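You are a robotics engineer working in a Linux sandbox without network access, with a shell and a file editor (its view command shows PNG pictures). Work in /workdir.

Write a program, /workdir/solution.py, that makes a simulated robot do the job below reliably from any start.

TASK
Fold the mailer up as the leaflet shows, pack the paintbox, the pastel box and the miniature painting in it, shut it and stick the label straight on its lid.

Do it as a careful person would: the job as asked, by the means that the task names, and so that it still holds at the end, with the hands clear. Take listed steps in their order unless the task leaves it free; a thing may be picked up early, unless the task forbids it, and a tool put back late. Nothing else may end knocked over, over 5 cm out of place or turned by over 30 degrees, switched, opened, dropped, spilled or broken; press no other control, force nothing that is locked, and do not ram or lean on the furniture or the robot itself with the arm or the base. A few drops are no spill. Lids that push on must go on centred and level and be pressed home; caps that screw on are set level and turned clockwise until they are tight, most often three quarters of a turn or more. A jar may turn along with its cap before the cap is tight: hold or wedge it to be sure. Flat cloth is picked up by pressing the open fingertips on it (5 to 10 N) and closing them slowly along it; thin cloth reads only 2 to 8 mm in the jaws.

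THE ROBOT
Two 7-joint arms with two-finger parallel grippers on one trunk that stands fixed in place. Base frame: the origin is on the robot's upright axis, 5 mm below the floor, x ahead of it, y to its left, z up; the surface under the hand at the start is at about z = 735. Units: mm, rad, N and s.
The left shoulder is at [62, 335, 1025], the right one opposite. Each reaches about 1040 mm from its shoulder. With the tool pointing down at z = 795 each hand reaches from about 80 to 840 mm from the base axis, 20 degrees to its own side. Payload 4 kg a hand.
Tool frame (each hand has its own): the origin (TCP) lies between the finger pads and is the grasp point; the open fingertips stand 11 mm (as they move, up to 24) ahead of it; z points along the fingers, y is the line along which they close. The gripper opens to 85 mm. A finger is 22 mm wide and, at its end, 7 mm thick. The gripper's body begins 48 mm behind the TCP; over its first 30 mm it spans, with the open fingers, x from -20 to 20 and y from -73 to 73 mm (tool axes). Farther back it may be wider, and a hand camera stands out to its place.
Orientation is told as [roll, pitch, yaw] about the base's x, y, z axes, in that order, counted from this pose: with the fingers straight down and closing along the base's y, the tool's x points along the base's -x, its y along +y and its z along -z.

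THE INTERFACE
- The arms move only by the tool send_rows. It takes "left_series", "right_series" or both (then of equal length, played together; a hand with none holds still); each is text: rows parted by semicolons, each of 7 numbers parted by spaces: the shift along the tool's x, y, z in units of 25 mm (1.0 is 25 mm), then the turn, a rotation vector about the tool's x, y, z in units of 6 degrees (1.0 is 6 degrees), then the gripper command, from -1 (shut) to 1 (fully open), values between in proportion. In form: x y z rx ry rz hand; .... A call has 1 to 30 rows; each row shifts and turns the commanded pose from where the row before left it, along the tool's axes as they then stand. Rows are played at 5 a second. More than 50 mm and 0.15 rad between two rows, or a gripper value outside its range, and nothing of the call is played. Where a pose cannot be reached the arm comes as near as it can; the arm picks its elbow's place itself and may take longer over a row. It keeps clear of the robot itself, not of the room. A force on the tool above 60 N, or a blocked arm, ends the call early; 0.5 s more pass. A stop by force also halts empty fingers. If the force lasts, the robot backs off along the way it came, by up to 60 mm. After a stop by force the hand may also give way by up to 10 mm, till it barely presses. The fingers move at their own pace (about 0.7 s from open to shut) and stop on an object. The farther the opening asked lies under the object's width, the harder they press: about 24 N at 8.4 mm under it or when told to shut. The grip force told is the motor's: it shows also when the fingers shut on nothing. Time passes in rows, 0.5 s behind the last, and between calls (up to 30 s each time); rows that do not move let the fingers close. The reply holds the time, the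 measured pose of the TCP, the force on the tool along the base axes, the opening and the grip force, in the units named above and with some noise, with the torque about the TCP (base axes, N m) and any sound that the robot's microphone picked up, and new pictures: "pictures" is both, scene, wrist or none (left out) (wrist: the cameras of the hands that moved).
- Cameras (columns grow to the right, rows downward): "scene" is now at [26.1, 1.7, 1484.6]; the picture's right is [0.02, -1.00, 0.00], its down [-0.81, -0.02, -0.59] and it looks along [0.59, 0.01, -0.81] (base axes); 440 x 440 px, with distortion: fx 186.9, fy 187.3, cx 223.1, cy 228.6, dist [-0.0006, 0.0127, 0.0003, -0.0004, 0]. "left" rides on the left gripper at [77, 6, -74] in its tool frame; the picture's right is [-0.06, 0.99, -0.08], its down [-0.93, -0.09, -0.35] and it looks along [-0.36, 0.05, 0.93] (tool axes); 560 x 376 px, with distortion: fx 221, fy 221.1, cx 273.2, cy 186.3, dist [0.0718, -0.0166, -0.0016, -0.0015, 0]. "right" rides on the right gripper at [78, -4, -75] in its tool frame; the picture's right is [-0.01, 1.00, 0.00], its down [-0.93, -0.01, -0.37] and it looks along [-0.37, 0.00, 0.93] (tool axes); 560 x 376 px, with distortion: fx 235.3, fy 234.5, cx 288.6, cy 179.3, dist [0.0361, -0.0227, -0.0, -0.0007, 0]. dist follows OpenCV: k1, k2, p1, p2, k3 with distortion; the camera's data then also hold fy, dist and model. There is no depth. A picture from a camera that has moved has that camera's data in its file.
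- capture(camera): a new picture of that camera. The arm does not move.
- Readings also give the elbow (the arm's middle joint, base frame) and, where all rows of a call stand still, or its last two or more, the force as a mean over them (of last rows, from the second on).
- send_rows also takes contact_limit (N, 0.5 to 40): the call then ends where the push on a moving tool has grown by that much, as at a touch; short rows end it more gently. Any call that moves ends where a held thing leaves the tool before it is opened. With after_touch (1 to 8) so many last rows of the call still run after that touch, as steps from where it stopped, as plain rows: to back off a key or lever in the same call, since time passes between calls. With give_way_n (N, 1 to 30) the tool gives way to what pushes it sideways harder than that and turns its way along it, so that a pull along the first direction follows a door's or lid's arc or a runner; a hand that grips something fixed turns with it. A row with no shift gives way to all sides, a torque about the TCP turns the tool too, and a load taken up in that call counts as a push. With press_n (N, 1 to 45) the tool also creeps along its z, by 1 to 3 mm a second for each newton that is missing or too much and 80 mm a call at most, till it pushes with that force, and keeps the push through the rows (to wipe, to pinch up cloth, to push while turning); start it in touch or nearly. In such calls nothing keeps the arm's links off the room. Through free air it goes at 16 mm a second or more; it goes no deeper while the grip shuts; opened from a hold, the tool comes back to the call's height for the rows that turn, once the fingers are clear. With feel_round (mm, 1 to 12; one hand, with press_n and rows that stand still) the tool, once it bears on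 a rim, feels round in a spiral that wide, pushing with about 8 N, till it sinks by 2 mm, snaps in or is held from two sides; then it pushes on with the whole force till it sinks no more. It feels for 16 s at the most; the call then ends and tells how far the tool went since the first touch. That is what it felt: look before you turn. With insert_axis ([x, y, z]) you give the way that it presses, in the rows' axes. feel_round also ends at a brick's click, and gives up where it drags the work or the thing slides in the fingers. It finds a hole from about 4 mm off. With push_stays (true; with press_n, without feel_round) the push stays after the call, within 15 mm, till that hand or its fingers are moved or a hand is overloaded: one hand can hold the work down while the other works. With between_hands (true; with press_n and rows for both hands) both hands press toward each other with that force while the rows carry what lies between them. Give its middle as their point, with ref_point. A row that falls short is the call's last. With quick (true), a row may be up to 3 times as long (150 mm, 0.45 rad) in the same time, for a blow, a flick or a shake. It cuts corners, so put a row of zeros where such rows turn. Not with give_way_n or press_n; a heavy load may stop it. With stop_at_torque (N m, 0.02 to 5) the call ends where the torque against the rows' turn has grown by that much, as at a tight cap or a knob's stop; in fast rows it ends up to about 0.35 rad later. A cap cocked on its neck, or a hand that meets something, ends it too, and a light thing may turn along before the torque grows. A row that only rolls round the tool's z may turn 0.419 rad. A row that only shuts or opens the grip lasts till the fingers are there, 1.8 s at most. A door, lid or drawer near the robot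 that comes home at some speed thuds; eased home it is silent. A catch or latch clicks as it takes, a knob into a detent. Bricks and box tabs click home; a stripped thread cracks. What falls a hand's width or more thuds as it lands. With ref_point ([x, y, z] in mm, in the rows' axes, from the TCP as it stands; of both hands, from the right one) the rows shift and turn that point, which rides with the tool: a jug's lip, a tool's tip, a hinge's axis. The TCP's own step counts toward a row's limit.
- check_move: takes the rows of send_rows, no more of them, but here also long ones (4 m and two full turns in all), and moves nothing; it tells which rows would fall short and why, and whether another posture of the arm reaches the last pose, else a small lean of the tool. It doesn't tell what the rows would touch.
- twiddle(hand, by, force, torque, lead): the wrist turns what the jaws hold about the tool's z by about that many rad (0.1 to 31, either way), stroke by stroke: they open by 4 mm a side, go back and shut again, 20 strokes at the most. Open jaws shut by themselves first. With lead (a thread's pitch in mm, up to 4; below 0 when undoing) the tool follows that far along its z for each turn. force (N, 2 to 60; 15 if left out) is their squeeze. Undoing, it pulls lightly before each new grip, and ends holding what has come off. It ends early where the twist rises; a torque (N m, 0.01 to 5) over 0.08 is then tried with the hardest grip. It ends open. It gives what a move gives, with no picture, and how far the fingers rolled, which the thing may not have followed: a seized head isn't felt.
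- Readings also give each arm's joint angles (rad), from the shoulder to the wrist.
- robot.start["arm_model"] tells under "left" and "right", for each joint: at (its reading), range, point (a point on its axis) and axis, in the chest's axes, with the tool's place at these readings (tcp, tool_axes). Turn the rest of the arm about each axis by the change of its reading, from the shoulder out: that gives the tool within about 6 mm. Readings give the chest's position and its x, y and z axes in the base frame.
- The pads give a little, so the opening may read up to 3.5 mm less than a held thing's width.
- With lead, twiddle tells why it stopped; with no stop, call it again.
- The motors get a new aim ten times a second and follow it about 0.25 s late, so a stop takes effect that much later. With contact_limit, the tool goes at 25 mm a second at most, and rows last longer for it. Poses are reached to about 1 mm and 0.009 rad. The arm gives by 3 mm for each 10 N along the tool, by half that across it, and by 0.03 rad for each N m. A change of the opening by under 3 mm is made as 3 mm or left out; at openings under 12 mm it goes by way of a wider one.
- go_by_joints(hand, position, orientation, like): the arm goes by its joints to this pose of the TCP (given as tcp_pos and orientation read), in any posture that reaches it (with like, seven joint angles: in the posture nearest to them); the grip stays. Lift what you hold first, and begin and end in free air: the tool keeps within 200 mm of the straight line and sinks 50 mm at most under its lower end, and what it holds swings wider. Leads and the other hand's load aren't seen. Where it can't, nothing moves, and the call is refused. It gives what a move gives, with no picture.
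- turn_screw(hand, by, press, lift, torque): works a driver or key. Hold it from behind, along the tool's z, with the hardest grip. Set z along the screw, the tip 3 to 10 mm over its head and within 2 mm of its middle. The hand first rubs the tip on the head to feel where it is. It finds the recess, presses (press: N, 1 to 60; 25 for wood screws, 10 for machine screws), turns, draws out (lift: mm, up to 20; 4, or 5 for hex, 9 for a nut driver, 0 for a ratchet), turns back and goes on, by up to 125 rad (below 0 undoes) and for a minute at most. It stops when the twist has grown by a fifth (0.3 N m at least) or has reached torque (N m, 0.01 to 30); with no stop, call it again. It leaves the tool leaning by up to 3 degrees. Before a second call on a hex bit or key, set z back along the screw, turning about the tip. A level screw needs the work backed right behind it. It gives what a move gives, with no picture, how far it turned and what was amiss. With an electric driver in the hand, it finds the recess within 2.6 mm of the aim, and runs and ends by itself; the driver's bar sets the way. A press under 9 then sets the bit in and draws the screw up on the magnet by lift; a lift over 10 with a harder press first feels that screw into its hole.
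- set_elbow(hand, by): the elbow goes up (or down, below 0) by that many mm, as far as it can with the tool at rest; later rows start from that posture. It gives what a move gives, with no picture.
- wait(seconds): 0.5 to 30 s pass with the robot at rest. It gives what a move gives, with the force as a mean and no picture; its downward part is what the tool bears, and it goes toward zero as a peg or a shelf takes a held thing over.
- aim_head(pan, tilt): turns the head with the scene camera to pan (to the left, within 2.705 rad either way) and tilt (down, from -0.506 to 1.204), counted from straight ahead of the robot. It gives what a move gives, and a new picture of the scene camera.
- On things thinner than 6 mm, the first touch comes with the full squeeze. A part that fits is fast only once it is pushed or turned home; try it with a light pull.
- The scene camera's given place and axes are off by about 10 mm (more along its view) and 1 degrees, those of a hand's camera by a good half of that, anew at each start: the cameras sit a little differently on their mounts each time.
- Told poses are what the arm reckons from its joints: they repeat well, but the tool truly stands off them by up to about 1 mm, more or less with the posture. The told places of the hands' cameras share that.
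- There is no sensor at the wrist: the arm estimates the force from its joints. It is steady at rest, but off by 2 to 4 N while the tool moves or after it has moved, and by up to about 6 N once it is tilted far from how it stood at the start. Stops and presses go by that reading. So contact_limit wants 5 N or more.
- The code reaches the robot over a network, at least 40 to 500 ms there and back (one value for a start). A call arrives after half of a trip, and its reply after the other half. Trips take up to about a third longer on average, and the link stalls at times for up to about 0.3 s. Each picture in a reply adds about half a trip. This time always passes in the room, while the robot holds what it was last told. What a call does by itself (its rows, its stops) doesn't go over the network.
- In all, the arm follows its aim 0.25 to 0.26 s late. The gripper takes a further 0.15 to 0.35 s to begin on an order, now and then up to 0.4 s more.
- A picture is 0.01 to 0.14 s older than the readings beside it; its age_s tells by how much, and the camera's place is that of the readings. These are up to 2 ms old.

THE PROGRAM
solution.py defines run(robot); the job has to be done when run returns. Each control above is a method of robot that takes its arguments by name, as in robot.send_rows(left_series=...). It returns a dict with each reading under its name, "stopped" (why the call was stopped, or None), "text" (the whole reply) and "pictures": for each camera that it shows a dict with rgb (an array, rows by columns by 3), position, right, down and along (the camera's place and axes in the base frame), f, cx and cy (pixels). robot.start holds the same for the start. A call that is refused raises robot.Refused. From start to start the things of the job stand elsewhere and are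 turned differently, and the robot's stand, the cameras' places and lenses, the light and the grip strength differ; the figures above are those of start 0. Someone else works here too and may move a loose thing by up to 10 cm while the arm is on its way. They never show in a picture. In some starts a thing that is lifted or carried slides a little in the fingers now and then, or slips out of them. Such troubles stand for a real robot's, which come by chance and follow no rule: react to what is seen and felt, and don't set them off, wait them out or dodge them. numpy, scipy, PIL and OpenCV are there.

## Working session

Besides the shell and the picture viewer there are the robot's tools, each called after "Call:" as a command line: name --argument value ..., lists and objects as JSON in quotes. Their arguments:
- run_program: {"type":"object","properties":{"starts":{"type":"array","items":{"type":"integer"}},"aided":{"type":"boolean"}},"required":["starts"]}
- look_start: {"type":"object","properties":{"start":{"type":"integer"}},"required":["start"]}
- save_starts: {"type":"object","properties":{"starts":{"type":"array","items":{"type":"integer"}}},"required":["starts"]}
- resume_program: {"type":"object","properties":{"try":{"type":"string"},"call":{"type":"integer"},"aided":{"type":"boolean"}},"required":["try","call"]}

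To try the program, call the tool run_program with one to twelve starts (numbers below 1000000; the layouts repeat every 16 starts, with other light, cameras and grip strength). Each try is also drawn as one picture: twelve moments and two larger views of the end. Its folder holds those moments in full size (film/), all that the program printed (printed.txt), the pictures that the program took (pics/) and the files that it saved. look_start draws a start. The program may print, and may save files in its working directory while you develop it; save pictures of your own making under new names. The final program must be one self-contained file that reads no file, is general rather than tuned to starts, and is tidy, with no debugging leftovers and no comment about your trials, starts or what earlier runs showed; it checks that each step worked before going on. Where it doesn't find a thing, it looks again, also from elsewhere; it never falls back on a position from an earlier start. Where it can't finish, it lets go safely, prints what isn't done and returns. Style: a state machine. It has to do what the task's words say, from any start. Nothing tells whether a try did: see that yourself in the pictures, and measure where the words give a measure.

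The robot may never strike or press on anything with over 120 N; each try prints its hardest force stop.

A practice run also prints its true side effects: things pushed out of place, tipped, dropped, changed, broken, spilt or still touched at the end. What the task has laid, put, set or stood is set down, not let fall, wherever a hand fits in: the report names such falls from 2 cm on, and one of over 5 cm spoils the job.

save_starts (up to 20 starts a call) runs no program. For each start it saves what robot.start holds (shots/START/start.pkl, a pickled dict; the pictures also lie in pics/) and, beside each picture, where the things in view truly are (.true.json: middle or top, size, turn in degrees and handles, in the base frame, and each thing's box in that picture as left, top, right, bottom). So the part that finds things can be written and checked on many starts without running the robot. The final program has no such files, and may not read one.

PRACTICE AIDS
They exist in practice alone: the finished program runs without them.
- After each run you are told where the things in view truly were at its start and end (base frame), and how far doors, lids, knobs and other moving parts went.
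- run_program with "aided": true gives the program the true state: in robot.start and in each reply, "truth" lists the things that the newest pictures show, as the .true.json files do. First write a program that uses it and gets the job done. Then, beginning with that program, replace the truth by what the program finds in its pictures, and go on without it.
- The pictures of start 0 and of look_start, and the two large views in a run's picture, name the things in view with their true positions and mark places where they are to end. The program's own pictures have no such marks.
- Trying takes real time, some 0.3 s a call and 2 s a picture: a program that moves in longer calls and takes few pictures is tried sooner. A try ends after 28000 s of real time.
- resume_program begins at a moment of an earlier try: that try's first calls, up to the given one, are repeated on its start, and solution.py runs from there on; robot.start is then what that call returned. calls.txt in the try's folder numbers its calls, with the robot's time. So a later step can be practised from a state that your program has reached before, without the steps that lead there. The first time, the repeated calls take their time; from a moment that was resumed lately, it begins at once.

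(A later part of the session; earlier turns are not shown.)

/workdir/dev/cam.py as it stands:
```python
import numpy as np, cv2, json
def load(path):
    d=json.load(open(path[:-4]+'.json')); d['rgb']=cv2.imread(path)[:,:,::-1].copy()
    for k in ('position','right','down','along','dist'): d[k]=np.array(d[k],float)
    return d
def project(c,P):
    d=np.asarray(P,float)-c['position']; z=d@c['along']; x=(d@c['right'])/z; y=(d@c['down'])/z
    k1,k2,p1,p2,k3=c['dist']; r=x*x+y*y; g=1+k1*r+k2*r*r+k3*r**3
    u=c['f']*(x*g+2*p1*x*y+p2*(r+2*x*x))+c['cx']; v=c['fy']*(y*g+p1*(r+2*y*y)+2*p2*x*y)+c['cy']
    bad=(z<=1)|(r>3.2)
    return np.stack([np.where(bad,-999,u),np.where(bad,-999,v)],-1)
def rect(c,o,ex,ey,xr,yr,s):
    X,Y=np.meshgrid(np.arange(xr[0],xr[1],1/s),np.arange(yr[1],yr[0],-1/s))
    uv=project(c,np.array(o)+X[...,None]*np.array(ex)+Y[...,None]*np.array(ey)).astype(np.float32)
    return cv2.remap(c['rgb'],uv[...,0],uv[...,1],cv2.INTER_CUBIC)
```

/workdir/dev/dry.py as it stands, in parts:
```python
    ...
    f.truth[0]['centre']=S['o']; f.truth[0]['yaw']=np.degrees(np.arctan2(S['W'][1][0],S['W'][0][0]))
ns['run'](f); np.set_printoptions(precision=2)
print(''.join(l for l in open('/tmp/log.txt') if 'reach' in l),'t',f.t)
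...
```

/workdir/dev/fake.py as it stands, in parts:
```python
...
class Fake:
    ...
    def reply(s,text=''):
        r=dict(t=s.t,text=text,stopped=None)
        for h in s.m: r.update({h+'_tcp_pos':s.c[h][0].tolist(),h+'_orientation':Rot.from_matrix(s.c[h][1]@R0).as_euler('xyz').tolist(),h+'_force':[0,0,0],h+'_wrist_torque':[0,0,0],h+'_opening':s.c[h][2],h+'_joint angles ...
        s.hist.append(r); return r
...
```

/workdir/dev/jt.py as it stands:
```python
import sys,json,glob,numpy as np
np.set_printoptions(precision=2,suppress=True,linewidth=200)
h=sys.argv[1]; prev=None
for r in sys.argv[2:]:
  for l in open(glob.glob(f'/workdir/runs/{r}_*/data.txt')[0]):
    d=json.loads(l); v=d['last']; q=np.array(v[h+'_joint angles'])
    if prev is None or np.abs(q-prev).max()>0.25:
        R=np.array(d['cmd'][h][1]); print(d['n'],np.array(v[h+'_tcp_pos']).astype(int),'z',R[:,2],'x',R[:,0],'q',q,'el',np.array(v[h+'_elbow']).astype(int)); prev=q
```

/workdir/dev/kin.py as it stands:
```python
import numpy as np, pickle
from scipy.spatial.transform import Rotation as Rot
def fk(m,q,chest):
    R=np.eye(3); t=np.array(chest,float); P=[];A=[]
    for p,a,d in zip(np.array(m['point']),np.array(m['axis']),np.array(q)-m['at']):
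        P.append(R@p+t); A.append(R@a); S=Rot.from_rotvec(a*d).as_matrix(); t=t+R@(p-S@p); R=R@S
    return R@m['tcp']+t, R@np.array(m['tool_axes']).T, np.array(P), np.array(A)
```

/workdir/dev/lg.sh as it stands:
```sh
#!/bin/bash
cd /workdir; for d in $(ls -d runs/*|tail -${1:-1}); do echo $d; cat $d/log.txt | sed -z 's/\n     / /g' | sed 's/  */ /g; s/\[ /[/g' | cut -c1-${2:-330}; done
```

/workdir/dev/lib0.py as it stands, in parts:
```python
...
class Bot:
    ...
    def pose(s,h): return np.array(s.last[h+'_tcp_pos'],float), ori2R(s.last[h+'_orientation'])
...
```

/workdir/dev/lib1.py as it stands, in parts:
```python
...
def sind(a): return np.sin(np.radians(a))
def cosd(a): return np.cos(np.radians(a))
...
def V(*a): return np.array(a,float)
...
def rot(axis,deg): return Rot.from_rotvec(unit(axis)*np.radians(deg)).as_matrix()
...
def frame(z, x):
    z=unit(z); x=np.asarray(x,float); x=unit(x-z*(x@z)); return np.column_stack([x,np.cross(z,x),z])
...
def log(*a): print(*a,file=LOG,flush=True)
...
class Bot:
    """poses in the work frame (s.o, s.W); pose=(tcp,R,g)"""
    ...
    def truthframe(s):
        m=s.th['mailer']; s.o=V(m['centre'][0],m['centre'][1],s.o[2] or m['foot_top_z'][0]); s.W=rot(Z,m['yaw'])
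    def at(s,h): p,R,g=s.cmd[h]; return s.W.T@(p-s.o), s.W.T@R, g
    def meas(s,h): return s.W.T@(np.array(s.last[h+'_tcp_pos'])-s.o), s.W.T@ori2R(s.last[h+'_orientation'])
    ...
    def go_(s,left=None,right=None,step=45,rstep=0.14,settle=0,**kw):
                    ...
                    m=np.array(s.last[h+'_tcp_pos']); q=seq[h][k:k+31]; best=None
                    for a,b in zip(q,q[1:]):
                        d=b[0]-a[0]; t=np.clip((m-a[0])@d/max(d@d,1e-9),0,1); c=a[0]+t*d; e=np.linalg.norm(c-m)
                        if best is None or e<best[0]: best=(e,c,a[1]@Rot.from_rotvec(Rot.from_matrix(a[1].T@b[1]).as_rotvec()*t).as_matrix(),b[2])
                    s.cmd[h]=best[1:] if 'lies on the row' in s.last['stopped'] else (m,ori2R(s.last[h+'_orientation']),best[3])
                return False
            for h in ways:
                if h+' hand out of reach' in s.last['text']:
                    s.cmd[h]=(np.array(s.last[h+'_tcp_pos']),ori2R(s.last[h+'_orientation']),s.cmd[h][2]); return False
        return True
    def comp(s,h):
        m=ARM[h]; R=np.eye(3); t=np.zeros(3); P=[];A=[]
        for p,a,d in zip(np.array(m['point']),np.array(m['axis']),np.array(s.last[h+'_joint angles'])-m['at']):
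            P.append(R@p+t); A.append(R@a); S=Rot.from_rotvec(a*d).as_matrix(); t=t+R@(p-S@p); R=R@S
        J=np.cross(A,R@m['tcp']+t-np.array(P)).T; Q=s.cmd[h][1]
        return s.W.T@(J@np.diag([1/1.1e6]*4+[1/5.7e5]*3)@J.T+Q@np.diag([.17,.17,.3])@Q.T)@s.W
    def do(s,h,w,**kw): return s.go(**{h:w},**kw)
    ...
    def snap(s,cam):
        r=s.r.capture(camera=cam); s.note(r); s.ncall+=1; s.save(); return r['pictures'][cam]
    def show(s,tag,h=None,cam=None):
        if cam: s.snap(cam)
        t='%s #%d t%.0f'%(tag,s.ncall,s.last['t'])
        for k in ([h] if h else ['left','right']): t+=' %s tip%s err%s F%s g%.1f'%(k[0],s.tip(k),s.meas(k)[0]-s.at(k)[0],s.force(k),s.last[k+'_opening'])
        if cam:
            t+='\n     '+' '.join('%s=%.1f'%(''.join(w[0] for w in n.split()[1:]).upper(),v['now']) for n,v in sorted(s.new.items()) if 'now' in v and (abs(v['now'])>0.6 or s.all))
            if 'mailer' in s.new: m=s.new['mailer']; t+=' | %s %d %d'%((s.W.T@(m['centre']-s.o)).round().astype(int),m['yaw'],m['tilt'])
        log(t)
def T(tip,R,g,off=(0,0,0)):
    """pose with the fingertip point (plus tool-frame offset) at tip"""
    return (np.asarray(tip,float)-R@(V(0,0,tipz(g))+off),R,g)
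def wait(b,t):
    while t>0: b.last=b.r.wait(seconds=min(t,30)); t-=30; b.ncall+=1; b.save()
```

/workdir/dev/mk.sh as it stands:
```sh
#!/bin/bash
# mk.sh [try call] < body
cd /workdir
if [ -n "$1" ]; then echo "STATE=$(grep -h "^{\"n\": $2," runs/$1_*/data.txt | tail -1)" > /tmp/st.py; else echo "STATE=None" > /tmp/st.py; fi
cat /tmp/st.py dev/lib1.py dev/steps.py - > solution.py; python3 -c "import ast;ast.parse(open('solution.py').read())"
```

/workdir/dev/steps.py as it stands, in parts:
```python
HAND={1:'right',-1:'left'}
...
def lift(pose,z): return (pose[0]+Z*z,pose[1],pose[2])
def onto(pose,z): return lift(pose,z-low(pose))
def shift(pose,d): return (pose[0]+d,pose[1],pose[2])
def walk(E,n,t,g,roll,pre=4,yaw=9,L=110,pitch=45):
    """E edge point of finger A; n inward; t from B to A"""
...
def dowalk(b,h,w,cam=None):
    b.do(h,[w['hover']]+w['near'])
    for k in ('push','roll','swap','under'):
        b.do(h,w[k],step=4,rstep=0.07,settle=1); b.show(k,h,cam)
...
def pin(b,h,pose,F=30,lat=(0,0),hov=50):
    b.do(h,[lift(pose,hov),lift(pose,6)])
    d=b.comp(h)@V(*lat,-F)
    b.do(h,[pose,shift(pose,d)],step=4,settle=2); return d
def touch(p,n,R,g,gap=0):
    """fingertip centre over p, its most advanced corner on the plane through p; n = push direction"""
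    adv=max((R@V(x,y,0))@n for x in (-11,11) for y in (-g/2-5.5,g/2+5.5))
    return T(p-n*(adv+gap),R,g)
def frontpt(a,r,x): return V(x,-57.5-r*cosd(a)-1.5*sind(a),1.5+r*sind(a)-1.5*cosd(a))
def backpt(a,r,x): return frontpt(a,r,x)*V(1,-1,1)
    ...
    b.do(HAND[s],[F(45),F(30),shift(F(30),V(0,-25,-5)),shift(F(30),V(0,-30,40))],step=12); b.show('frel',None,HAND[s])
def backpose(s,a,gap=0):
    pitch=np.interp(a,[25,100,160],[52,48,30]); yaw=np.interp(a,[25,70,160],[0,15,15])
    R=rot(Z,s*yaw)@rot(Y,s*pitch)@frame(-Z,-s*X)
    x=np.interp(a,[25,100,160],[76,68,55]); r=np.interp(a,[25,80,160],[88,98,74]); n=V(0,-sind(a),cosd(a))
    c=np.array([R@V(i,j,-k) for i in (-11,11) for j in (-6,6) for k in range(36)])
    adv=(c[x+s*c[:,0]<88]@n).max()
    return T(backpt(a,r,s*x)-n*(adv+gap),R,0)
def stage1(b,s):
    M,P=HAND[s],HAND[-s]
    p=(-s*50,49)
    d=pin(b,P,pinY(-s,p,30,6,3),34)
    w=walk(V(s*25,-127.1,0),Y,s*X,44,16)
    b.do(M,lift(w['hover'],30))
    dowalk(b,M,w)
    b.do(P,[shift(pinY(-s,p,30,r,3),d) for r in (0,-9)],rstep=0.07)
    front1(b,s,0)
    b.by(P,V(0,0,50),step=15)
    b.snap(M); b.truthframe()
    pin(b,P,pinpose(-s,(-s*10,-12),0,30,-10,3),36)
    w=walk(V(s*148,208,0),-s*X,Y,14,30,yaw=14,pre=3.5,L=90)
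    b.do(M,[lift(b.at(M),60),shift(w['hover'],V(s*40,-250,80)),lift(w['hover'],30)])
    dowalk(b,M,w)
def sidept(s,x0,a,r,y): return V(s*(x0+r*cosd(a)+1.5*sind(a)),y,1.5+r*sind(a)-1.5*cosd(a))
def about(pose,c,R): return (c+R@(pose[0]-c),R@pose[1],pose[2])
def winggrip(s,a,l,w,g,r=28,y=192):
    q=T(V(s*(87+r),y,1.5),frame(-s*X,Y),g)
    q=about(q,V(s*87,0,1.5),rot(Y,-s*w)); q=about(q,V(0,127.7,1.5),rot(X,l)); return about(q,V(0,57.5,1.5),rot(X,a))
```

```bash
cd /workdir
dev/mk.sh 024 71 <<'E'
def run(robot):
    b=Bot(robot); s=1; M,P=HAND[s],HAND[-s]; b.snap(P); b.truthframe()
    b.do(M,[backpose(s,a) for a in range(130,69,-10)],step=25)
    R=rot(X,-12)@rot(Y,s*20)@frame(-Z,-s*X)
    def F(a,r=62): return touch(backpt(a,r,0),V(0,-sind(a),cosd(a)),R,0)
    b.do(M,[backpose(s,a) for a in range(70,121,10)]+[F(125,70),F(135)],step=25)
    for f in (10,20,30,42):
        b.do(M,shift(F(141),b.comp(M)@V(0,-.3*f,-f)),step=5,settle=2); b.show('f%d'%f,M,P)
    wait(b,10)
    b.do(M,[F(135),F(125,70)]+[backpose(s,a) for a in range(120,69,-10)],step=25); b.show('rel',M,P)
E
```

```text
(no output)
```

Call:
resume_program --try "024_start15" --call 71 --aided true

```text
start 15: the program ran to its end; ended at 163 s after 14 calls; force stops 0; side effects: art box left side is still touched; art box left roll is still touched; picture: runs/026_start15/film.png
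truly, at the start (base frame, mm): mailer middle [397.0, -26.0, 728.0], turned -89.0 degrees; paintbox middle [585.0, 221.0, 734.0], turned -107.0 degrees; mailer inside top [401.0, -26.0, 729.0], turned -89.0 degrees; pastel box middle [474.0, 366.0, 734.0], turned -70.0 degrees; miniature painting middle [643.0, 422.0, 735.0], turned 37.0 degrees; label middle [447.0, -392.0, 801.0], turned -101.0 degrees; mailer left inner wall middle [394.0, 183.0, 728.0], turned to 0.0 degrees (shut 90.0, open 0.0); leaflet middle [837.0, 313.0, 859.0], turned -89.0 degrees; mailer left lid wing middle [579.0, 90.0, 728.0], turned to 0.0 degrees (shut 90.0, open 0.0); mailer left back ear middle [486.0, 96.0, 728.0], turned to 0.0 degrees (shut 90.0, open 0.0); mailer left wall top middle [394.0, 146.0, 728.0], turned to 0.0 degrees (shut 90.0, open 0.0); mailer back wall middle [490.0, -25.0, 728.0], turned to -0.0 degrees (shut 90.0, open 0.0); mailer right back ear middle [490.0, -145.0, 728.0], turned to 0.0 degrees (shut 90.0, open 0.0); mailer right outer wall middle [399.0, -160.0, 728.0], turned to -0.0 degrees (shut 90.0, open 0.0); mailer left outer wall middle [395.0, 107.0, 728.0], turned to -0.0 degrees (shut 90.0, open 0.0); mailer lid middle [581.0, -23.0, 728.0], turned to -0.0 degrees (shut 90.0, open 0.0)
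truly, at the end (base frame, mm): mailer middle [467.0, -17.0, 728.0], turned -88.0 degrees; paintbox middle [585.0, 221.0, 734.0], turned -107.0 degrees; mailer inside top [471.0, -17.0, 729.0], turned -88.0 degrees; pastel box middle [474.0, 366.0, 734.0], turned -70.0 degrees; miniature painting middle [643.0, 422.0, 735.0], turned 37.0 degrees; label middle [447.0, -392.0, 801.0], turned -101.0 degrees; mailer left wall top middle [461.0, 154.0, 728.0], turned to 0.2 degrees (shut 90.0, open 0.0); mailer left inner wall middle [459.0, 192.0, 728.0], turned to 0.0 degrees (shut 90.0, open 0.0); mailer left outer wall middle [462.0, 116.0, 728.0], turned to -0.0 degrees (shut 90.0, open 0.0); mailer right back ear middle [540.0, -129.0, 764.0], turned to -41.2 degrees (shut 90.0, open 0.0); mailer right lid wing middle [494.0, -125.0, 850.0], turned to 33.9 degrees (shut 90.0, open 0.0); mailer left back ear middle [532.0, 99.0, 764.0], turned to -41.2 degrees (shut 90.0, open 0.0); mailer left front ear middle [375.0, 100.0, 742.0], turned to 0.1 degrees (shut 90.0, open 0.0); mailer lid middle [504.0, -16.0, 852.0], turned to -0.0 degrees (shut 90.0, open 0.0); mailer left lid wing middle [500.0, 97.0, 852.0], turned to 0.0 degrees (shut 90.0, open 0.0); mailer back wall middle [519.0, -15.0, 762.0], turned to 99.3 degrees (shut 90.0, open 0.0)
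truly, parts that move: mailer left inner wall turns from 90 (shut) to 0 (open) degrees: 0 at the start, 0 to 0 on the way, 0 at the end; mailer left lid wing turns from 90 (shut) to 0 (open) degrees: 0 at the start, 0 to 0 on the way, 0 at the end; mailer left back ear turns from 90 (shut) to 0 (open) degrees: 0 at the start, -73.5 to 0 on the way, -41.2 at the end; mailer left wall top turns from 90 (shut) to 0 (open) degrees: 0 at the start, 0 to 0.2 on the way, 0.2 at the end; mailer back wall turns from 90 (shut) to 0 (open) degrees: -0 at the start, -0 to 160.9 on the way, 99.3 at the end; mailer right back ear turns from 90 (shut) to 0 (open) degrees: 0 at the start, -73.5 to 0 on the way, -41.2 at the end; mailer right outer wall turns from 90 (shut) to 0 (open) degrees: -0 at the start, -0 to -0 on the way, 0 at the end; mailer left outer wall turns from 90 (shut) to 0 (open) degrees: -0 at the start, -0 to -0 on the way, -0 at the end
```

```bash
/workdir/dev/lg.sh | sed 's/tip\[[^]]*\]//'
```

```text
runs/026_start15
f10 #76 t143 r  err[0.7 3.2 5.1] F[-0.2 3.8 8.9] g0.0 BW=140.9 FW=28.6 LBE=-8.1 L=1.0 RBE=-7.8 RLW=43.6 | [0 0 2] -88 0
f20 #78 t145 r  err[0.1 4.1 7.1] F[0.4 2.5 13.6] g0.0 BW=144.9 FW=28.6 LBE=-17.4 L=1.0 RBE=-17.4 RLW=43.6 | [0 0 2] -88 0
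f30 #80 t147 r  err[-0.4 5.4 10.4] F[-1. 4.2 17.6] g0.0 BW=148.5 FW=28.6 LBE=-26.9 L=1.0 RBE=-26.9 RLW=43.6 | [0 0 2] -88 0
f42 #82 t149 r  err[-1.1 7.8 14.4] F[-1.4 4.5 24.5] g0.0 BW=152.3 FW=28.6 LBE=-39.2 L=1.0 RBE=-39.2 RLW=43.6 | [0 0 2] -88 0
rel #85 t163 r  err[1.2 -0.3 -0.2] F[0.8 -0.7 -0.4] g0.0 BW=99.3 LBE=-41.2 RBE=-41.2 RLW=33.9 | [0 0 2] -88 0
```

```bash
cd /workdir
dev/mk.sh 026 85 <<'E'
def run(robot):
    b=Bot(robot); s=1; M,P=HAND[s],HAND[-s]
    R=rot(Y,s*50)@frame(-Z,-s*X); Q=rot(X,99.3)
    def F(w,side,r=50):
        d=Q@V(s*cosd(w),0,sind(w)); n=Q@V(-s*sind(w),0,cosd(w))*side
        return touch(V(s*87,57.5,1.5)+Q@V(0,140,0)+d*r-1.5*n,n,rot(Z,-s*(w*0.6-side*15))@R,0)
    def way(a,c,side): return [F(w,side) for w in np.linspace(a,c,int(abs(a-c)/15)+2)]
    cur=34
    for w in (10,-20,-60,0,45,90):
        side=np.sign(w-cur)
        b.do(M,[F(cur-side*12,side,95)]+way(cur-side*12,w,side),step=30,settle=1); wait(b,8); b.show('w%d'%w,M,P)
        b.do(M,way(w,cur-side*12,side)+[F(cur-side*12,side,95)],step=30); b.show(' rel',M,P)
        cur=b.th['mailer right lid wing']['now']
        b.do(M,F(cur,side,100))
E
python3 dev/dry.py 2>&1 | tail -4
```

```text
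    ~~~~~~~~~^^^
  File "<string>", line 188, in run
  File "<string>", line 99, in wait
AttributeError: 'Fake' object has no attribute 'wait'
```

Call:
resume_program --try "026_start15" --call 85 --aided true

```text
start 15: the program ran to its end; ended at 258 s after 36 calls; force stops 0; side effects: art box left side is still touched; art box left roll is still touched; picture: runs/027_start15/film.png
truly, at the start (base frame, mm): mailer middle [397.0, -26.0, 728.0], turned -89.0 degrees; paintbox middle [585.0, 221.0, 734.0], turned -107.0 degrees; mailer inside top [401.0, -26.0, 729.0], turned -89.0 degrees; pastel box middle [474.0, 366.0, 734.0], turned -70.0 degrees; miniature painting middle [643.0, 422.0, 735.0], turned 37.0 degrees; label middle [447.0, -392.0, 801.0], turned -101.0 degrees; mailer left inner wall middle [394.0, 183.0, 728.0], turned to 0.0 degrees (shut 90.0, open 0.0); leaflet middle [837.0, 313.0, 859.0], turned -89.0 degrees; mailer left lid wing middle [579.0, 90.0, 728.0], turned to 0.0 degrees (shut 90.0, open 0.0); mailer left back ear middle [486.0, 96.0, 728.0], turned to 0.0 degrees (shut 90.0, open 0.0); mailer left wall top middle [394.0, 146.0, 728.0], turned to 0.0 degrees (shut 90.0, open 0.0); mailer back wall middle [490.0, -25.0, 728.0], turned to -0.0 degrees (shut 90.0, open 0.0); mailer right back ear middle [490.0, -145.0, 728.0], turned to 0.0 degrees (shut 90.0, open 0.0); mailer right outer wall middle [399.0, -160.0, 728.0], turned to -0.0 degrees (shut 90.0, open 0.0); mailer left outer wall middle [395.0, 107.0, 728.0], turned to -0.0 degrees (shut 90.0, open 0.0); mailer lid middle [581.0, -23.0, 728.0], turned to -0.0 degrees (shut 90.0, open 0.0)
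truly, at the end (base frame, mm): mailer middle [467.0, -17.0, 728.0], turned -88.0 degrees; paintbox middle [585.0, 221.0, 734.0], turned -107.0 degrees; mailer inside top [471.0, -17.0, 729.0], turned -88.0 degrees; pastel box middle [474.0, 366.0, 734.0], turned -70.0 degrees; label middle [447.0, -392.0, 801.0], turned -101.0 degrees; mailer left wall top middle [461.0, 154.0, 728.0], turned to 0.2 degrees (shut 90.0, open 0.0); mailer left inner wall middle [460.0, 192.0, 728.0], turned to 0.0 degrees (shut 90.0, open 0.0); mailer left outer wall middle [462.0, 116.0, 728.0], turned to -0.0 degrees (shut 90.0, open 0.0); mailer left back ear middle [542.0, 100.0, 758.0], turned to -40.5 degrees (shut 90.0, open 0.0); mailer left front ear middle [375.0, 100.0, 742.0], turned to 0.1 degrees (shut 90.0, open 0.0); mailer right lid wing middle [535.0, -124.0, 854.0], turned to 33.4 degrees (shut 90.0, open 0.0); mailer left lid wing middle [541.0, 99.0, 852.0], turned to 0.0 degrees (shut 90.0, open 0.0); mailer right inner wall middle [475.0, -227.0, 728.0], turned to 0.0 degrees (shut 90.0, open 0.0); mailer right wall top middle [473.0, -189.0, 728.0], turned to 0.0 degrees (shut 90.0, open 0.0); mailer right outer wall middle [472.0, -151.0, 728.0], turned to 0.0 degrees (shut 90.0, open 0.0); mailer right back ear middle [550.0, -129.0, 758.0], turned to -40.1 degrees (shut 90.0, open 0.0)
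truly, parts that move: mailer left inner wall turns from 90 (shut) to 0 (open) degrees: 0 at the start, 0 to 0 on the way, 0 at the end; mailer left lid wing turns from 90 (shut) to 0 (open) degrees: 0 at the start, 0 to 0 on the way, 0 at the end; mailer left back ear turns from 90 (shut) to 0 (open) degrees: 0 at the start, -73.5 to 0 on the way, -40.5 at the end; mailer left wall top turns from 90 (shut) to 0 (open) degrees: 0 at the start, 0 to 0.3 on the way, 0.2 at the end; mailer back wall turns from 90 (shut) to 0 (open) degrees: -0 at the start, -0 to 160.9 on the way, 99.3 at the end; mailer right back ear turns from 90 (shut) to 0 (open) degrees: 0 at the start, -73.5 to 0 on the way, -40.1 at the end; mailer right outer wall turns from 90 (shut) to 0 (open) degrees: -0 at the start, -0 to -0 on the way, 0 at the end; mailer left outer wall turns from 90 (shut) to 0 (open) degrees: -0 at the start, -0 to -0 on the way, -0 at the end
```

```bash
/workdir/dev/lg.sh | sed 's/tip\[[^]]*\]//; s/err\[[^]]*\]//'
```

```text
runs/027_start15
 # 86 ['right hand out of reach, approached as far as the arm can: row 8 (row 8: joint 4, 7 at its end (1 is at the shoulder); short by 15.0 mm and 0.087 rad)']
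w10 #88 t175 r   F[-0.5 1. -0.9] g0.0 LBE=-41.2 RFE=-1.5 RLW=44.0 | [0 0 2] -88 0
 # 89 ['right hand out of reach, approached as far as the arm can: row 7 (row 7: joint 4, 7 at its end (1 is at the shoulder); short by 19.0 mm and 0.0 rad)']
 rel #90 t177 r   F[-0. 1.7 -0.7] g0.0 LBE=-41.2 RBE=-41.2 RFE=-1.5 RLW=43.9 | [0 0 2] -88 0
 # 91 ['right hand out of reach, approached as far as the arm can: row 1 (row 1: joint 4, 7 at its end (1 is at the shoulder); short by 20.0 mm and 0.017 rad)']
 # 92 ['right hand out of reach, approached as far as the arm can: row 1 (row 1: joint 4, 7 at its end (1 is at the shoulder); short by 20.0 mm and 0.052 rad)']
w-20 #94 t188 r   F[-0.7 1.2 -1. ] g0.0 LBE=-41.2 RBE=-41.2 RFE=-1.5 RLW=43.9 | [0 0 2] -88 0
 # 95 ['right hand out of reach, approached as far as the arm can: row 11 (row 11: joint 4, 7 at its end (1 is at the shoulder); short by 9.0 mm and 0.087 rad)']
 rel #96 t192 r   F[0.3 1.6 0.1] g0.0 LBE=-41.1 RBE=-41.1 RFE=-1.5 RLW=33.4 | [0 0 2] -88 0
 # 98 ['right hand out of reach, approached as far as the arm can: row 1 (row 1: joint 4, 7 at its end (1 is at the shoulder); short by 14.0 mm and 0.07 rad)']
w-60 #100 t204 r   F[-0.2 0.7 0.2] g0.0 LBE=-41.1 RFE=-1.5 RLW=33.4 | [0 0 2] -88 0
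 # 101 ['right hand out of reach, approached as far as the arm can: row 17 (row 17: joint 4, 7 at its end (1 is at the shoulder); short by 16.0 mm and 0.0 rad)']
 rel #102 t209 r   F[0.2 -0. -1.1] g0.0 LBE=-40.6 RBE=-40.1 RFE=-1.5 RLW=33.4 | [0 0 2] -88 0
 # 104 ['right hand out of reach, approached as far as the arm can: row 1 (row 1: joint 4, 7 at its end (1 is at the shoulder); short by 12.0 mm and 0.07 rad)']
w0 #106 t220 r   F[-0.1 2.8 -0.9] g0.0 LBE=-40.6 RFE=-1.5 RLW=33.4 | [0 0 2] -88 0
 # 107 ['right hand out of reach, approached as far as the arm can: row 8 (row 8: joint 4, 7 at its end (1 is at the shoulder); short by 13.0 mm and 0.0 rad)']
 rel #108 t223 r   F[-1. 0.8 0.1] g0.0 LBE=-40.6 RBE=-40.1 RFE=-1.5 RLW=33.4 | [0 0 2] -88 0
w45 #112 t236 r   F[0.1 1. -1.5] g0.0 LBE=-40.6 RBE=-40.1 RLW=33.4 | [0 0 2] -88 0
 rel #114 t239 r   F[0.3 0.8 -0.8] g0.0 LBE=-40.6 RBE=-40.1 RLW=33.4 | [0 0 2] -88 0
w90 #118 t253 r   F[0.2 1. -0.6] g0.0 LBE=-40.5 L=-1.4 RBE=-40.1 RFE=-1.5 RLW=33.4 | [0 0 2] -88 0
 rel #120 t257 r   F[-0.2 0.2 -0.4] g0.0 LBE=-40.5 RBE=-40.1 RLW=33.4 | [0 0 2] -88 0
```

```bash
cd /workdir && cat >> dev/fake.py <<'E'
    def wait(s,seconds): s.t+=seconds; return s.reply()
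E
sed -i "s/s.cmd\[h\]\[2\]); return False/s.cmd[h][2]); s.save(); raise SystemExit/" dev/lib1.py
sed -i "s/^ns\['run'\](f); np.set/try: ns['run'](f)\nexcept SystemExit: pass\nnp.set/" dev/dry.py
dev/mk.sh 023 52 <<'E'
def run(robot):
    b=Bot(robot); s=1; M,P=HAND[s],HAND[-s]
    cur=V(45,0,45)
    def way(a,c): return [winggrip(s,*q,0) for q in np.linspace(a,c,int(np.abs(a-c).max()/6)+2)]
    for tg,back in (((80,-60,45),(50,-30,45)),((50,-10,20),(50,-20,30)),((50,15,0),(50,0,15)),((30,35,60),(40,15,40))):
        tg=V(*tg); back=V(*back)
        b.do(M,way(cur,tg),step=30,settle=1); wait(b,10); b.show('at',M,P)
        b.do(M,way(tg,back)+[winggrip(s,*back,40),winggrip(s,*back,40),winggrip(s,*back,40,85)],step=30,settle=1); b.show(' rel',M,P)
        cur=V(*[b.th['mailer '+k]['now'] for k in ('back wall','lid','right lid wing')]) if 'mailer lid' in b.th and b.th['mailer back wall']['now'] else back
        b.do(M,[winggrip(s,*cur,30,85),winggrip(s,*cur,30),winggrip(s,*cur,0)],step=20,settle=4)
E
python3 dev/dry.py 2>&1 | tail -5
```

```text
 t 72.20000000000014
left min [ 0.15  0.88 -0.48  2.07  0.22 -0.16  0.96] max [ 0.15  0.88 -0.48  2.07  0.22 -0.16  0.96]
right min [-0.43  0.78 -0.23  1.23 -2.69  0.85  1.2 ] max [ 0.09  1.38  0.12  2.37 -1.18  1.58  3.05]
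hand-hand (79, 71) body-table (22, 53)
```

Call:
resume_program --try "023_start15" --call 52 --aided true

```text
start 15: the program ran to its end; ended at 187 s after 24 calls; force stops 0; side effects: art box is still touched; art box right dust is still touched; picture: runs/028_start15/film.png
truly, at the start (base frame, mm): mailer middle [397.0, -26.0, 728.0], turned -89.0 degrees; paintbox middle [585.0, 221.0, 734.0], turned -107.0 degrees; mailer inside top [401.0, -26.0, 729.0], turned -89.0 degrees; pastel box middle [474.0, 366.0, 734.0], turned -70.0 degrees; miniature painting middle [643.0, 422.0, 735.0], turned 37.0 degrees; label middle [447.0, -392.0, 801.0], turned -101.0 degrees; mailer left inner wall middle [394.0, 183.0, 728.0], turned to 0.0 degrees (shut 90.0, open 0.0); leaflet middle [837.0, 313.0, 859.0], turned -89.0 degrees; mailer left lid wing middle [579.0, 90.0, 728.0], turned to 0.0 degrees (shut 90.0, open 0.0); mailer left back ear middle [486.0, 96.0, 728.0], turned to 0.0 degrees (shut 90.0, open 0.0); mailer left wall top middle [394.0, 146.0, 728.0], turned to 0.0 degrees (shut 90.0, open 0.0); mailer back wall middle [490.0, -25.0, 728.0], turned to -0.0 degrees (shut 90.0, open 0.0); mailer right back ear middle [490.0, -145.0, 728.0], turned to 0.0 degrees (shut 90.0, open 0.0); mailer right outer wall middle [399.0, -160.0, 728.0], turned to -0.0 degrees (shut 90.0, open 0.0); mailer left outer wall middle [395.0, 107.0, 728.0], turned to -0.0 degrees (shut 90.0, open 0.0); mailer lid middle [581.0, -23.0, 728.0], turned to -0.0 degrees (shut 90.0, open 0.0)
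truly, at the end (base frame, mm): mailer middle [470.0, -24.0, 728.0], turned -90.0 degrees; paintbox middle [585.0, 221.0, 734.0], turned -107.0 degrees; mailer inside top [474.0, -24.0, 729.0], turned -90.0 degrees; pastel box middle [474.0, 366.0, 734.0], turned -70.0 degrees; miniature painting middle [643.0, 422.0, 735.0], turned 37.0 degrees; label middle [447.0, -392.0, 801.0], turned -101.0 degrees; mailer right lid wing middle [642.0, -119.0, 778.0], turned to 71.4 degrees (shut 90.0, open 0.0); mailer front wall middle [382.0, -24.0, 744.0], turned to 28.7 degrees (shut 90.0, open 0.0); mailer right back ear middle [561.0, -145.0, 733.0], turned to 0.0 degrees (shut 90.0, open 0.0); mailer back wall middle [562.0, -24.0, 733.0], turned to 8.4 degrees (shut 90.0, open 0.0); mailer left outer wall middle [470.0, 109.0, 728.0], turned to 0.1 degrees (shut 90.0, open 0.0); mailer left front ear middle [383.0, 97.0, 744.0], turned to 0.0 degrees (shut 90.0, open 0.0); mailer lid middle [650.0, -24.0, 755.0], turned to 9.4 degrees (shut 90.0, open 0.0); mailer right outer wall middle [470.0, -158.0, 728.0], turned to 0.0 degrees (shut 90.0, open 0.0); mailer right front ear middle [383.0, -145.0, 744.0], turned to 0.0 degrees (shut 90.0, open 0.0); mailer left back ear middle [561.0, 97.0, 733.0], turned to 0.0 degrees (shut 90.0, open 0.0)
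truly, parts that move: mailer left inner wall turns from 90 (shut) to 0 (open) degrees: 0 at the start, 0 to 0 on the way, 0 at the end; mailer left lid wing turns from 90 (shut) to 0 (open) degrees: 0 at the start, 0 to 0 on the way, 0 at the end; mailer left back ear turns from 90 (shut) to 0 (open) degrees: 0 at the start, 0 to 0 on the way, 0 at the end; mailer left wall top turns from 90 (shut) to 0 (open) degrees: 0 at the start, 0 to 0.1 on the way, 0.1 at the end; mailer back wall turns from 90 (shut) to 0 (open) degrees: -0 at the start, -0 to 53.8 on the way, 8.4 at the end; mailer right back ear turns from 90 (shut) to 0 (open) degrees: 0 at the start, 0 to 0 on the way, 0 at the end; mailer right outer wall turns from 90 (shut) to 0 (open) degrees: -0 at the start, -0 to 0.3 on the way, 0 at the end; mailer left outer wall turns from 90 (shut) to 0 (open) degrees: -0 at the start, -0 to 0.3 on the way, 0.1 at the end
```

```bash
/workdir/dev/lg.sh | sed 's/tip\[[^]]*\]//; s/err\[[^]]*\]//'
```

```text
runs/028_start15
at #55 t117 r   F[1.6 8. 0.2] g8.4 BW=53.8 FW=28.8 L=-12.8 RLW=44.0 | [1 -2 2] -89 0
 rel #57 t121 r   F[0.2 1.5 -0.1] g39.9 BW=25.4 FW=28.8 RLW=43.6 | [1 -2 2] -89 0
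at #61 t138 r   F[-2.8 6.6 -0.5] g3.4 BW=45.7 FW=28.7 L=-3.1 RLW=18.7 | [1 -3 2] -90 0
 rel #63 t140 r   F[-0.2 0.7 -0.9] g39.9 BW=25.1 FW=28.7 RLW=38.3 | [2 -3 2] -90 0
at #67 t159 r   F[-4.5 3.5 3.2] g3.0 BW=46.5 FW=28.7 L=17.6 RLW=-2.3 | [2 -3 2] -90 0
 rel #69 t162 r   F[0. 1.4 -0.1] g39.9 BW=23.4 FW=28.7 RLW=21.4 | [2 -3 2] -90 0
at #73 t180 r   F[3.6 4.3 3.8] g3.4 BW=34.8 FW=28.7 L=27.3 RLW=58.0 | [2 -2 2] -90 0
 rel #75 t183 r   F[-0.7 1.3 -1.3] g39.9 BW=23.4 FW=28.7 RLW=21.5 | [1 -2 2] -90 0
```

```bash
cd /workdir
ls runs/022_start15/pics | tr '\n' ' '; cat > t6.py <<'E'
import sys; sys.path.insert(0,'dev')
from cam import *
import glob
fs=sorted(glob.glob('runs/022_start15/pics/*right.png'))
a=np.radians(-88); ex=[np.cos(a),np.sin(a),0]; ey=[-np.sin(a),np.cos(a),0]
im=rect(load(fs[-1]),[472,-23,729],ex,ey,(-120,170),(40,330),3).copy()
for x in range(-100,170,50): cv2.putText(im,str(x),((x+120)*3,15),0,.5,(255,0,0)); cv2.line(im,((x+120)*3,0),((x+120)*3,30),(255,0,0))
for y in range(50,330,50): cv2.putText(im,str(y),(0,(330-y)*3),0,.5,(255,0,0)); cv2.line(im,(0,(330-y)*3),(30,(330-y)*3),(255,0,0))
cv2.imwrite('pics/b.png',im[:,:,::-1])
E
python3 t6.py
```

```text
000_left.json 000_left.png 000_right.json 000_right.png 000_scene.json 000_scene.png 008_right.json 008_right.png 027_right.json 027_right.png 030_right.json 030_right.png 032_right.json 032_right.png 045_right.json 045_right.png 047_right.json 047_right.png 050_right.json 050_right.png 
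```

View /workdir/pics/b.png

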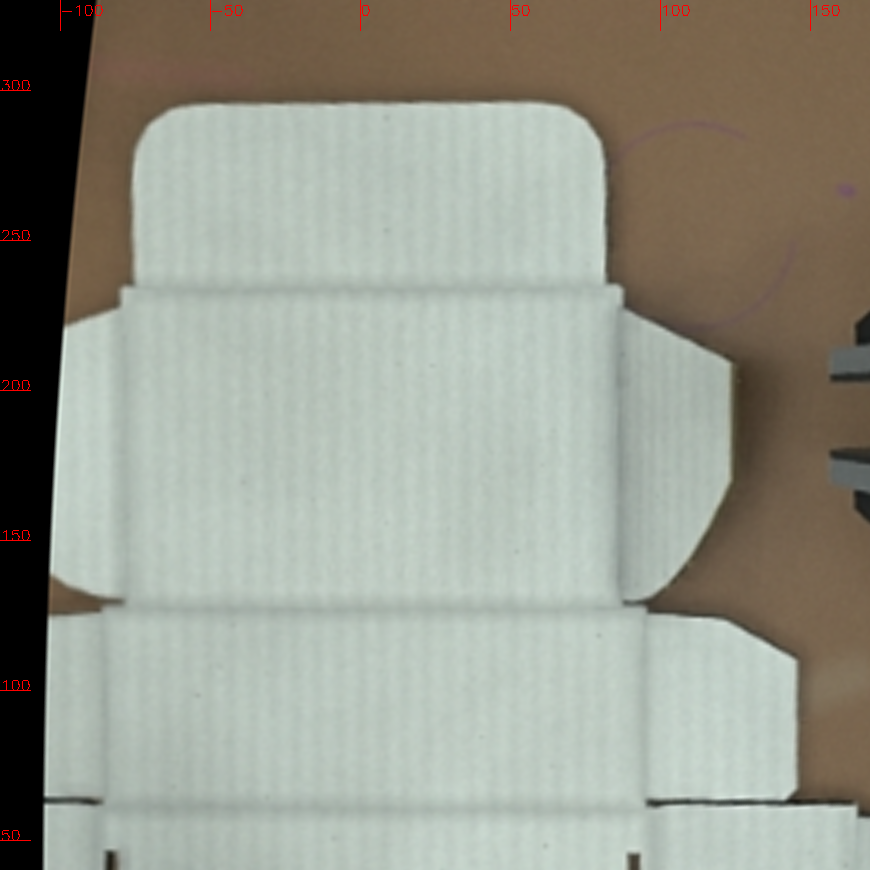

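```bash
cd /workdir && python3 - <<'E'
s=open('/workdir/dev/steps.py').read()
i=s.index('def backpose'); j=s.index('def stage1')
s=s[:i]+'''def backpose(s,a,u=0):
    pitch=np.interp(a,[8,90,130],[45,45,25]); yaw=np.interp(a,[25,70],[0,12])
    R=rot(X,-np.interp(a,[100,130],[0,10]))@rot(Z,s*yaw)@rot(Y,s*pitch)@frame(-Z,-s*X)
    x=np.interp(a,[8,20,70,130],[80,74,66,55])*(1-u); r=np.interp(a,[8,30],[205,203])*(1-u)+62*u; n=V(0,-sind(a),cosd(a))
    g=np.interp(a,[8,25],[14,0])
    c=np.array([R@V(i,j,-k) for i in (-11,11) for j in (-6-g/2,6+g/2) for k in range(36)])
    adv=(c[x+s*c[:,0]<83]@n).max()
    return T(backpt(a,r,s*x)-n*adv,R,g)
def frontpose(s,a):
    R=rot(X,np.interp(a,[30,90,150],[28,20,12]))@rot(Y,s*12)@frame(-Z,-s*X)
    r=np.interp(a,[30,60,110,150],[66,58,52,62]); n=V(0,sind(a),cosd(a)); d=V(0,-cosd(a),sind(a))
    c=np.array([R@V(i,j*(6 if k<5 else 13),-k) for i in (-11,11) for j in (-1,1) for k in range(36)])
    c=c-d*(c@d).min()*(a<90)*np.interp(a,[60,90],[1,0])*0
    adv=(c[r+c@d<69.6]@n).max()
    return T(frontpt(a,r,s*26)-n*adv,R,0)
def bear(b,h,pose,n=7,fmax=30):
    b.do(h,pose,step=5)
    for i in range(n):
        e=pose[0]-b.meas(h)[0]; d=b.at(h)[0]+0.7*e-pose[0]; f=np.linalg.norm(np.linalg.solve(b.comp(h),d))
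        b.do(h,shift(pose,d*min(1,fmax/f)),step=4,settle=3); log('   bear',e,round(f))
'''+s[j:]
i=s.index("    w=walk(V(s*148,208,0)"); j=s.index('def sidept')
s=s[:i]+s[j:]
s+='''
def back(b,s):
    M,P=HAND[s],HAND[-s]
    w=walk(V(s*83,275,0),-s*X,Y,14,30,yaw=14,pre=3.5,L=300)
    b.do(M,[lift(b.at(M),60),shift(w['hover'],V(s*110,-300,80)),shift(w['hover'],V(s*60,-60,60))])
    dowalk(b,M,w,M)
    b.do(M,[backpose(s,a) for a in range(10,41,3)],step=15,settle=1); b.show('b40',M,P)
    b.do(M,[backpose(s,a) for a in range(45,101,5)],step=25,settle=1); b.show('b100',M,P)
    b.do(M,[backpose(s,a) for a in range(94,43,-10)],step=40); b.show('b50',M,P)
    b.do(P,[lift(b.at(P),40)],step=10)
    pin(b,P,onto(T(V(-s*164,0,0),rot(Y,-s*40)@frame(-Z,Y),0),3),45,(0,1)); b.show('pin',P,P)
    b.do(M,[backpose(s,a) for a in range(50,131,8)],step=30,settle=1); b.show('b130',M,P)
    b.do(M,[backpose(s,130,1),backpose(s,138,1)],step=15)
    bear(b,M,backpose(s,149,1)); b.show('b149',M,P)
    b.do(M,[backpose(s,135,1),backpose(s,128,1),backpose(s,128)]+[backpose(s,a) for a in range(120,69,-10)],step=30); b.show('rel',M,P)
'''
open('/workdir/dev/steps.py','w').write(s)
E
grep -c . runs/022_start15/data.txt; python3 dev/jt.py left 022 | tail -1
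dev/mk.sh 022 26 <<'E'
def run(robot):
    b=Bot(robot); back(b,1)
E
python3 dev/dry.py 2>&1 | tail -5
```

```text
37
25 [455 -10 761] z [ 0.17 -0.49 -0.85] x [-0.06 -0.87  0.49] q [ 0.14  0.86 -0.51  2.04  0.21 -0.08  0.96] el [ 375  292 1301]
 t 60.80000000000017
left min [-0.55  0.82 -0.75  2.   -0.38 -0.16  0.37] max [ 0.16  1.09 -0.48  2.07  0.22  0.4   0.96]
right min [-0.12  0.27 -0.27  0.26 -1.73 -0.63  0.21] max [1.68 1.41 0.52 2.52 0.01 1.55 2.03]
hand-hand (42, 27) body-table (8, 45)
```

Call:
resume_program --try "022_start15" --call 26 --aided true

```text
start 15: the program ran to its end; ended at 121 s after 34 calls; force stops 0; side effects: art box left side is still touched; art box left roll is still touched; picture: runs/029_start15/film.png
truly, at the start (base frame, mm): mailer middle [397.0, -26.0, 728.0], turned -89.0 degrees; paintbox middle [585.0, 221.0, 734.0], turned -107.0 degrees; mailer inside top [401.0, -26.0, 729.0], turned -89.0 degrees; pastel box middle [474.0, 366.0, 734.0], turned -70.0 degrees; miniature painting middle [643.0, 422.0, 735.0], turned 37.0 degrees; label middle [447.0, -392.0, 801.0], turned -101.0 degrees; mailer left inner wall middle [394.0, 183.0, 728.0], turned to 0.0 degrees (shut 90.0, open 0.0); leaflet middle [837.0, 313.0, 859.0], turned -89.0 degrees; mailer left lid wing middle [579.0, 90.0, 728.0], turned to 0.0 degrees (shut 90.0, open 0.0); mailer left back ear middle [486.0, 96.0, 728.0], turned to 0.0 degrees (shut 90.0, open 0.0); mailer left wall top middle [394.0, 146.0, 728.0], turned to 0.0 degrees (shut 90.0, open 0.0); mailer back wall middle [490.0, -25.0, 728.0], turned to -0.0 degrees (shut 90.0, open 0.0); mailer right back ear middle [490.0, -145.0, 728.0], turned to 0.0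 degrees (shut 90.0, open 0.0); mailer right outer wall middle [399.0, -160.0, 728.0], turned to -0.0 degrees (shut 90.0, open 0.0); mailer left outer wall middle [395.0, 107.0, 728.0], turned to -0.0 degrees (shut 90.0, open 0.0); mailer lid middle [581.0, -23.0, 728.0], turned to -0.0 degrees (shut 90.0, open 0.0)
truly, at the end (base frame, mm): mailer middle [467.0, -19.0, 728.0], turned -87.0 degrees; paintbox middle [585.0, 221.0, 734.0], turned -107.0 degrees; mailer inside top [471.0, -19.0, 729.0], turned -87.0 degrees; pastel box middle [474.0, 366.0, 734.0], turned -70.0 degrees; miniature painting middle [643.0, 422.0, 735.0], turned 37.0 degrees; label middle [447.0, -392.0, 801.0], turned -101.0 degrees; mailer left wall top middle [457.0, 152.0, 728.0], turned to -0.2 degrees (shut 90.0, open 0.0); mailer left inner wall middle [455.0, 190.0, 728.0], turned to 0.3 degrees (shut 90.0, open 0.0); mailer left outer wall middle [460.0, 114.0, 728.0], turned to -0.0 degrees (shut 90.0, open 0.0); mailer left back ear middle [524.0, 104.0, 761.0], turned to -8.4 degrees (shut 90.0, open 0.0); mailer left front ear middle [373.0, 96.0, 744.0], turned to 0.3 degrees (shut 90.0, open 0.0); mailer right lid wing middle [539.0, -129.0, 853.0], turned to 0.0 degrees (shut 90.0, open 0.0); mailer tuck flap middle [537.0, -16.0, 940.0], turned to 1.1 degrees (shut 90.0, open 0.0); mailer left lid wing middle [527.0, 97.0, 853.0], turned to 0.0 degrees (shut 90.0, open 0.0); mailer lid middle [533.0, -16.0, 853.0], turned to 1.4 degrees (shut 90.0, open 0.0); mailer back wall middle [527.0, -16.0, 763.0], turned to 85.5 degrees (shut 90.0, open 0.0)
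truly, parts that move: mailer left inner wall turns from 90 (shut) to 0 (open) degrees: 0 at the start, 0 to 0.3 on the way, 0.3 at the end; mailer left lid wing turns from 90 (shut) to 0 (open) degrees: 0 at the start, 0 to 0 on the way, 0 at the end; mailer left back ear turns from 90 (shut) to 0 (open) degrees: 0 at the start, -22 to 0 on the way, -8.4 at the end; mailer left wall top turns from 90 (shut) to 0 (open) degrees: 0 at the start, -0.2 to 0.1 on the way, -0.2 at the end; mailer back wall turns from 90 (shut) to 0 (open) degrees: -0 at the start, -0 to 145.8 on the way, 85.5 at the end; mailer right back ear turns from 90 (shut) to 0 (open) degrees: 0 at the start, -22 to 0 on the way, -22 at the end; mailer right outer wall turns from 90 (shut) to 0 (open) degrees: -0 at the start, -0 to 0.3 on the way, 0 at the end; mailer left outer wall turns from 90 (shut) to 0 (open) degrees: -0 at the start, -0 to 1.2 on the way, -0 at the end
```

```bash
/workdir/dev/lg.sh | sed 's/tip\[[^]]*\]//'
```

```text
runs/029_start15
push #30 t66 r  err[2.9 0.5 0.5] F[3.4 -1.2 2. ] g13.3 FW=28.9 | [0 0 2] -88 0
roll #32 t69 r  err[2.8 0.8 -1.4] F[2.7 2.4 0.3] g13.7 BW=1.8 FW=28.9 L=1.8 | [0 0 2] -88 0
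swap #34 t72 r  err[2.6 -0. -0.9] F[1.5 1.9 0.3] g13.3 BW=1.6 FW=28.9 L=1.7 | [0 0 2] -88 0
under #36 t77 r  err[0.1 0.3 -0.4] F[1. 0.1 -0.4] g13.7 BW=5.1 FW=28.8 L=3.6 | [-1 0 2] -87 0
b40 #38 t81 r  err[2. 0.8 -0.4] F[3.3 0.8 -3.7] g0.0 BW=31.1 FW=28.8 L=10.9 TF=1.1 | [-1 0 2] -87 0
b100 #40 t85 r  err[1.7 0.1 -0.4] F[-0. 2. -0.1] g0.0 BW=94.6 FW=28.8 L=9.5 TF=1.4 | [-1 0 2] -87 0
b50 #42 t87 r  err[0.4 0.1 -1. ] F[0.8 -0.3 0.4] g0.0 BW=42.3 FW=28.8 L=0.9 TF=1.4 | [-1 0 2] -87 0
pin #46 t95 l  err[0.9 0.3 17.1] F[-0.1 -2.9 39.9] g0.0 L=0.7 TF=1.4 | [-4 -5 2] -87 0
b130 #48 t100 r  err[1.8 0.1 -0.3] F[-0.1 1.7 0.9] g0.0 LBE=-1.2 L=7.2 TF=1.4 | [-3 -5 2] -87 0
 bear [-1.2 -3.6 -4.6] 6
 bear [-1.3 -1.5 -1.9] 9
 bear [-1.1 -0.4 -0.6] 11
 bear [-1.3 0.2 0.2] 11
 bear [-0.8 0.3 0.5] 12
 bear [-0.9 0.4 0.8] 12
 bear [0.8 0.5 0.8] 10
b149 #58 t115 r  err[3.1 2.4 3. ] F[3.2 5.1 4.6] g0.0 BW=145.6 FW=28.6 LBE=-22.0 L=1.0 RBE=-22.0 | [-4 -5 2] -87 0
rel #60 t120 r  err[1. -0.3 -0.6] F[-0.4 -1.2 0.1] g0.0 BW=85.5 LBE=-8.4 L=1.4 TF=1.1 | [-4 -5 2] -87 0
```

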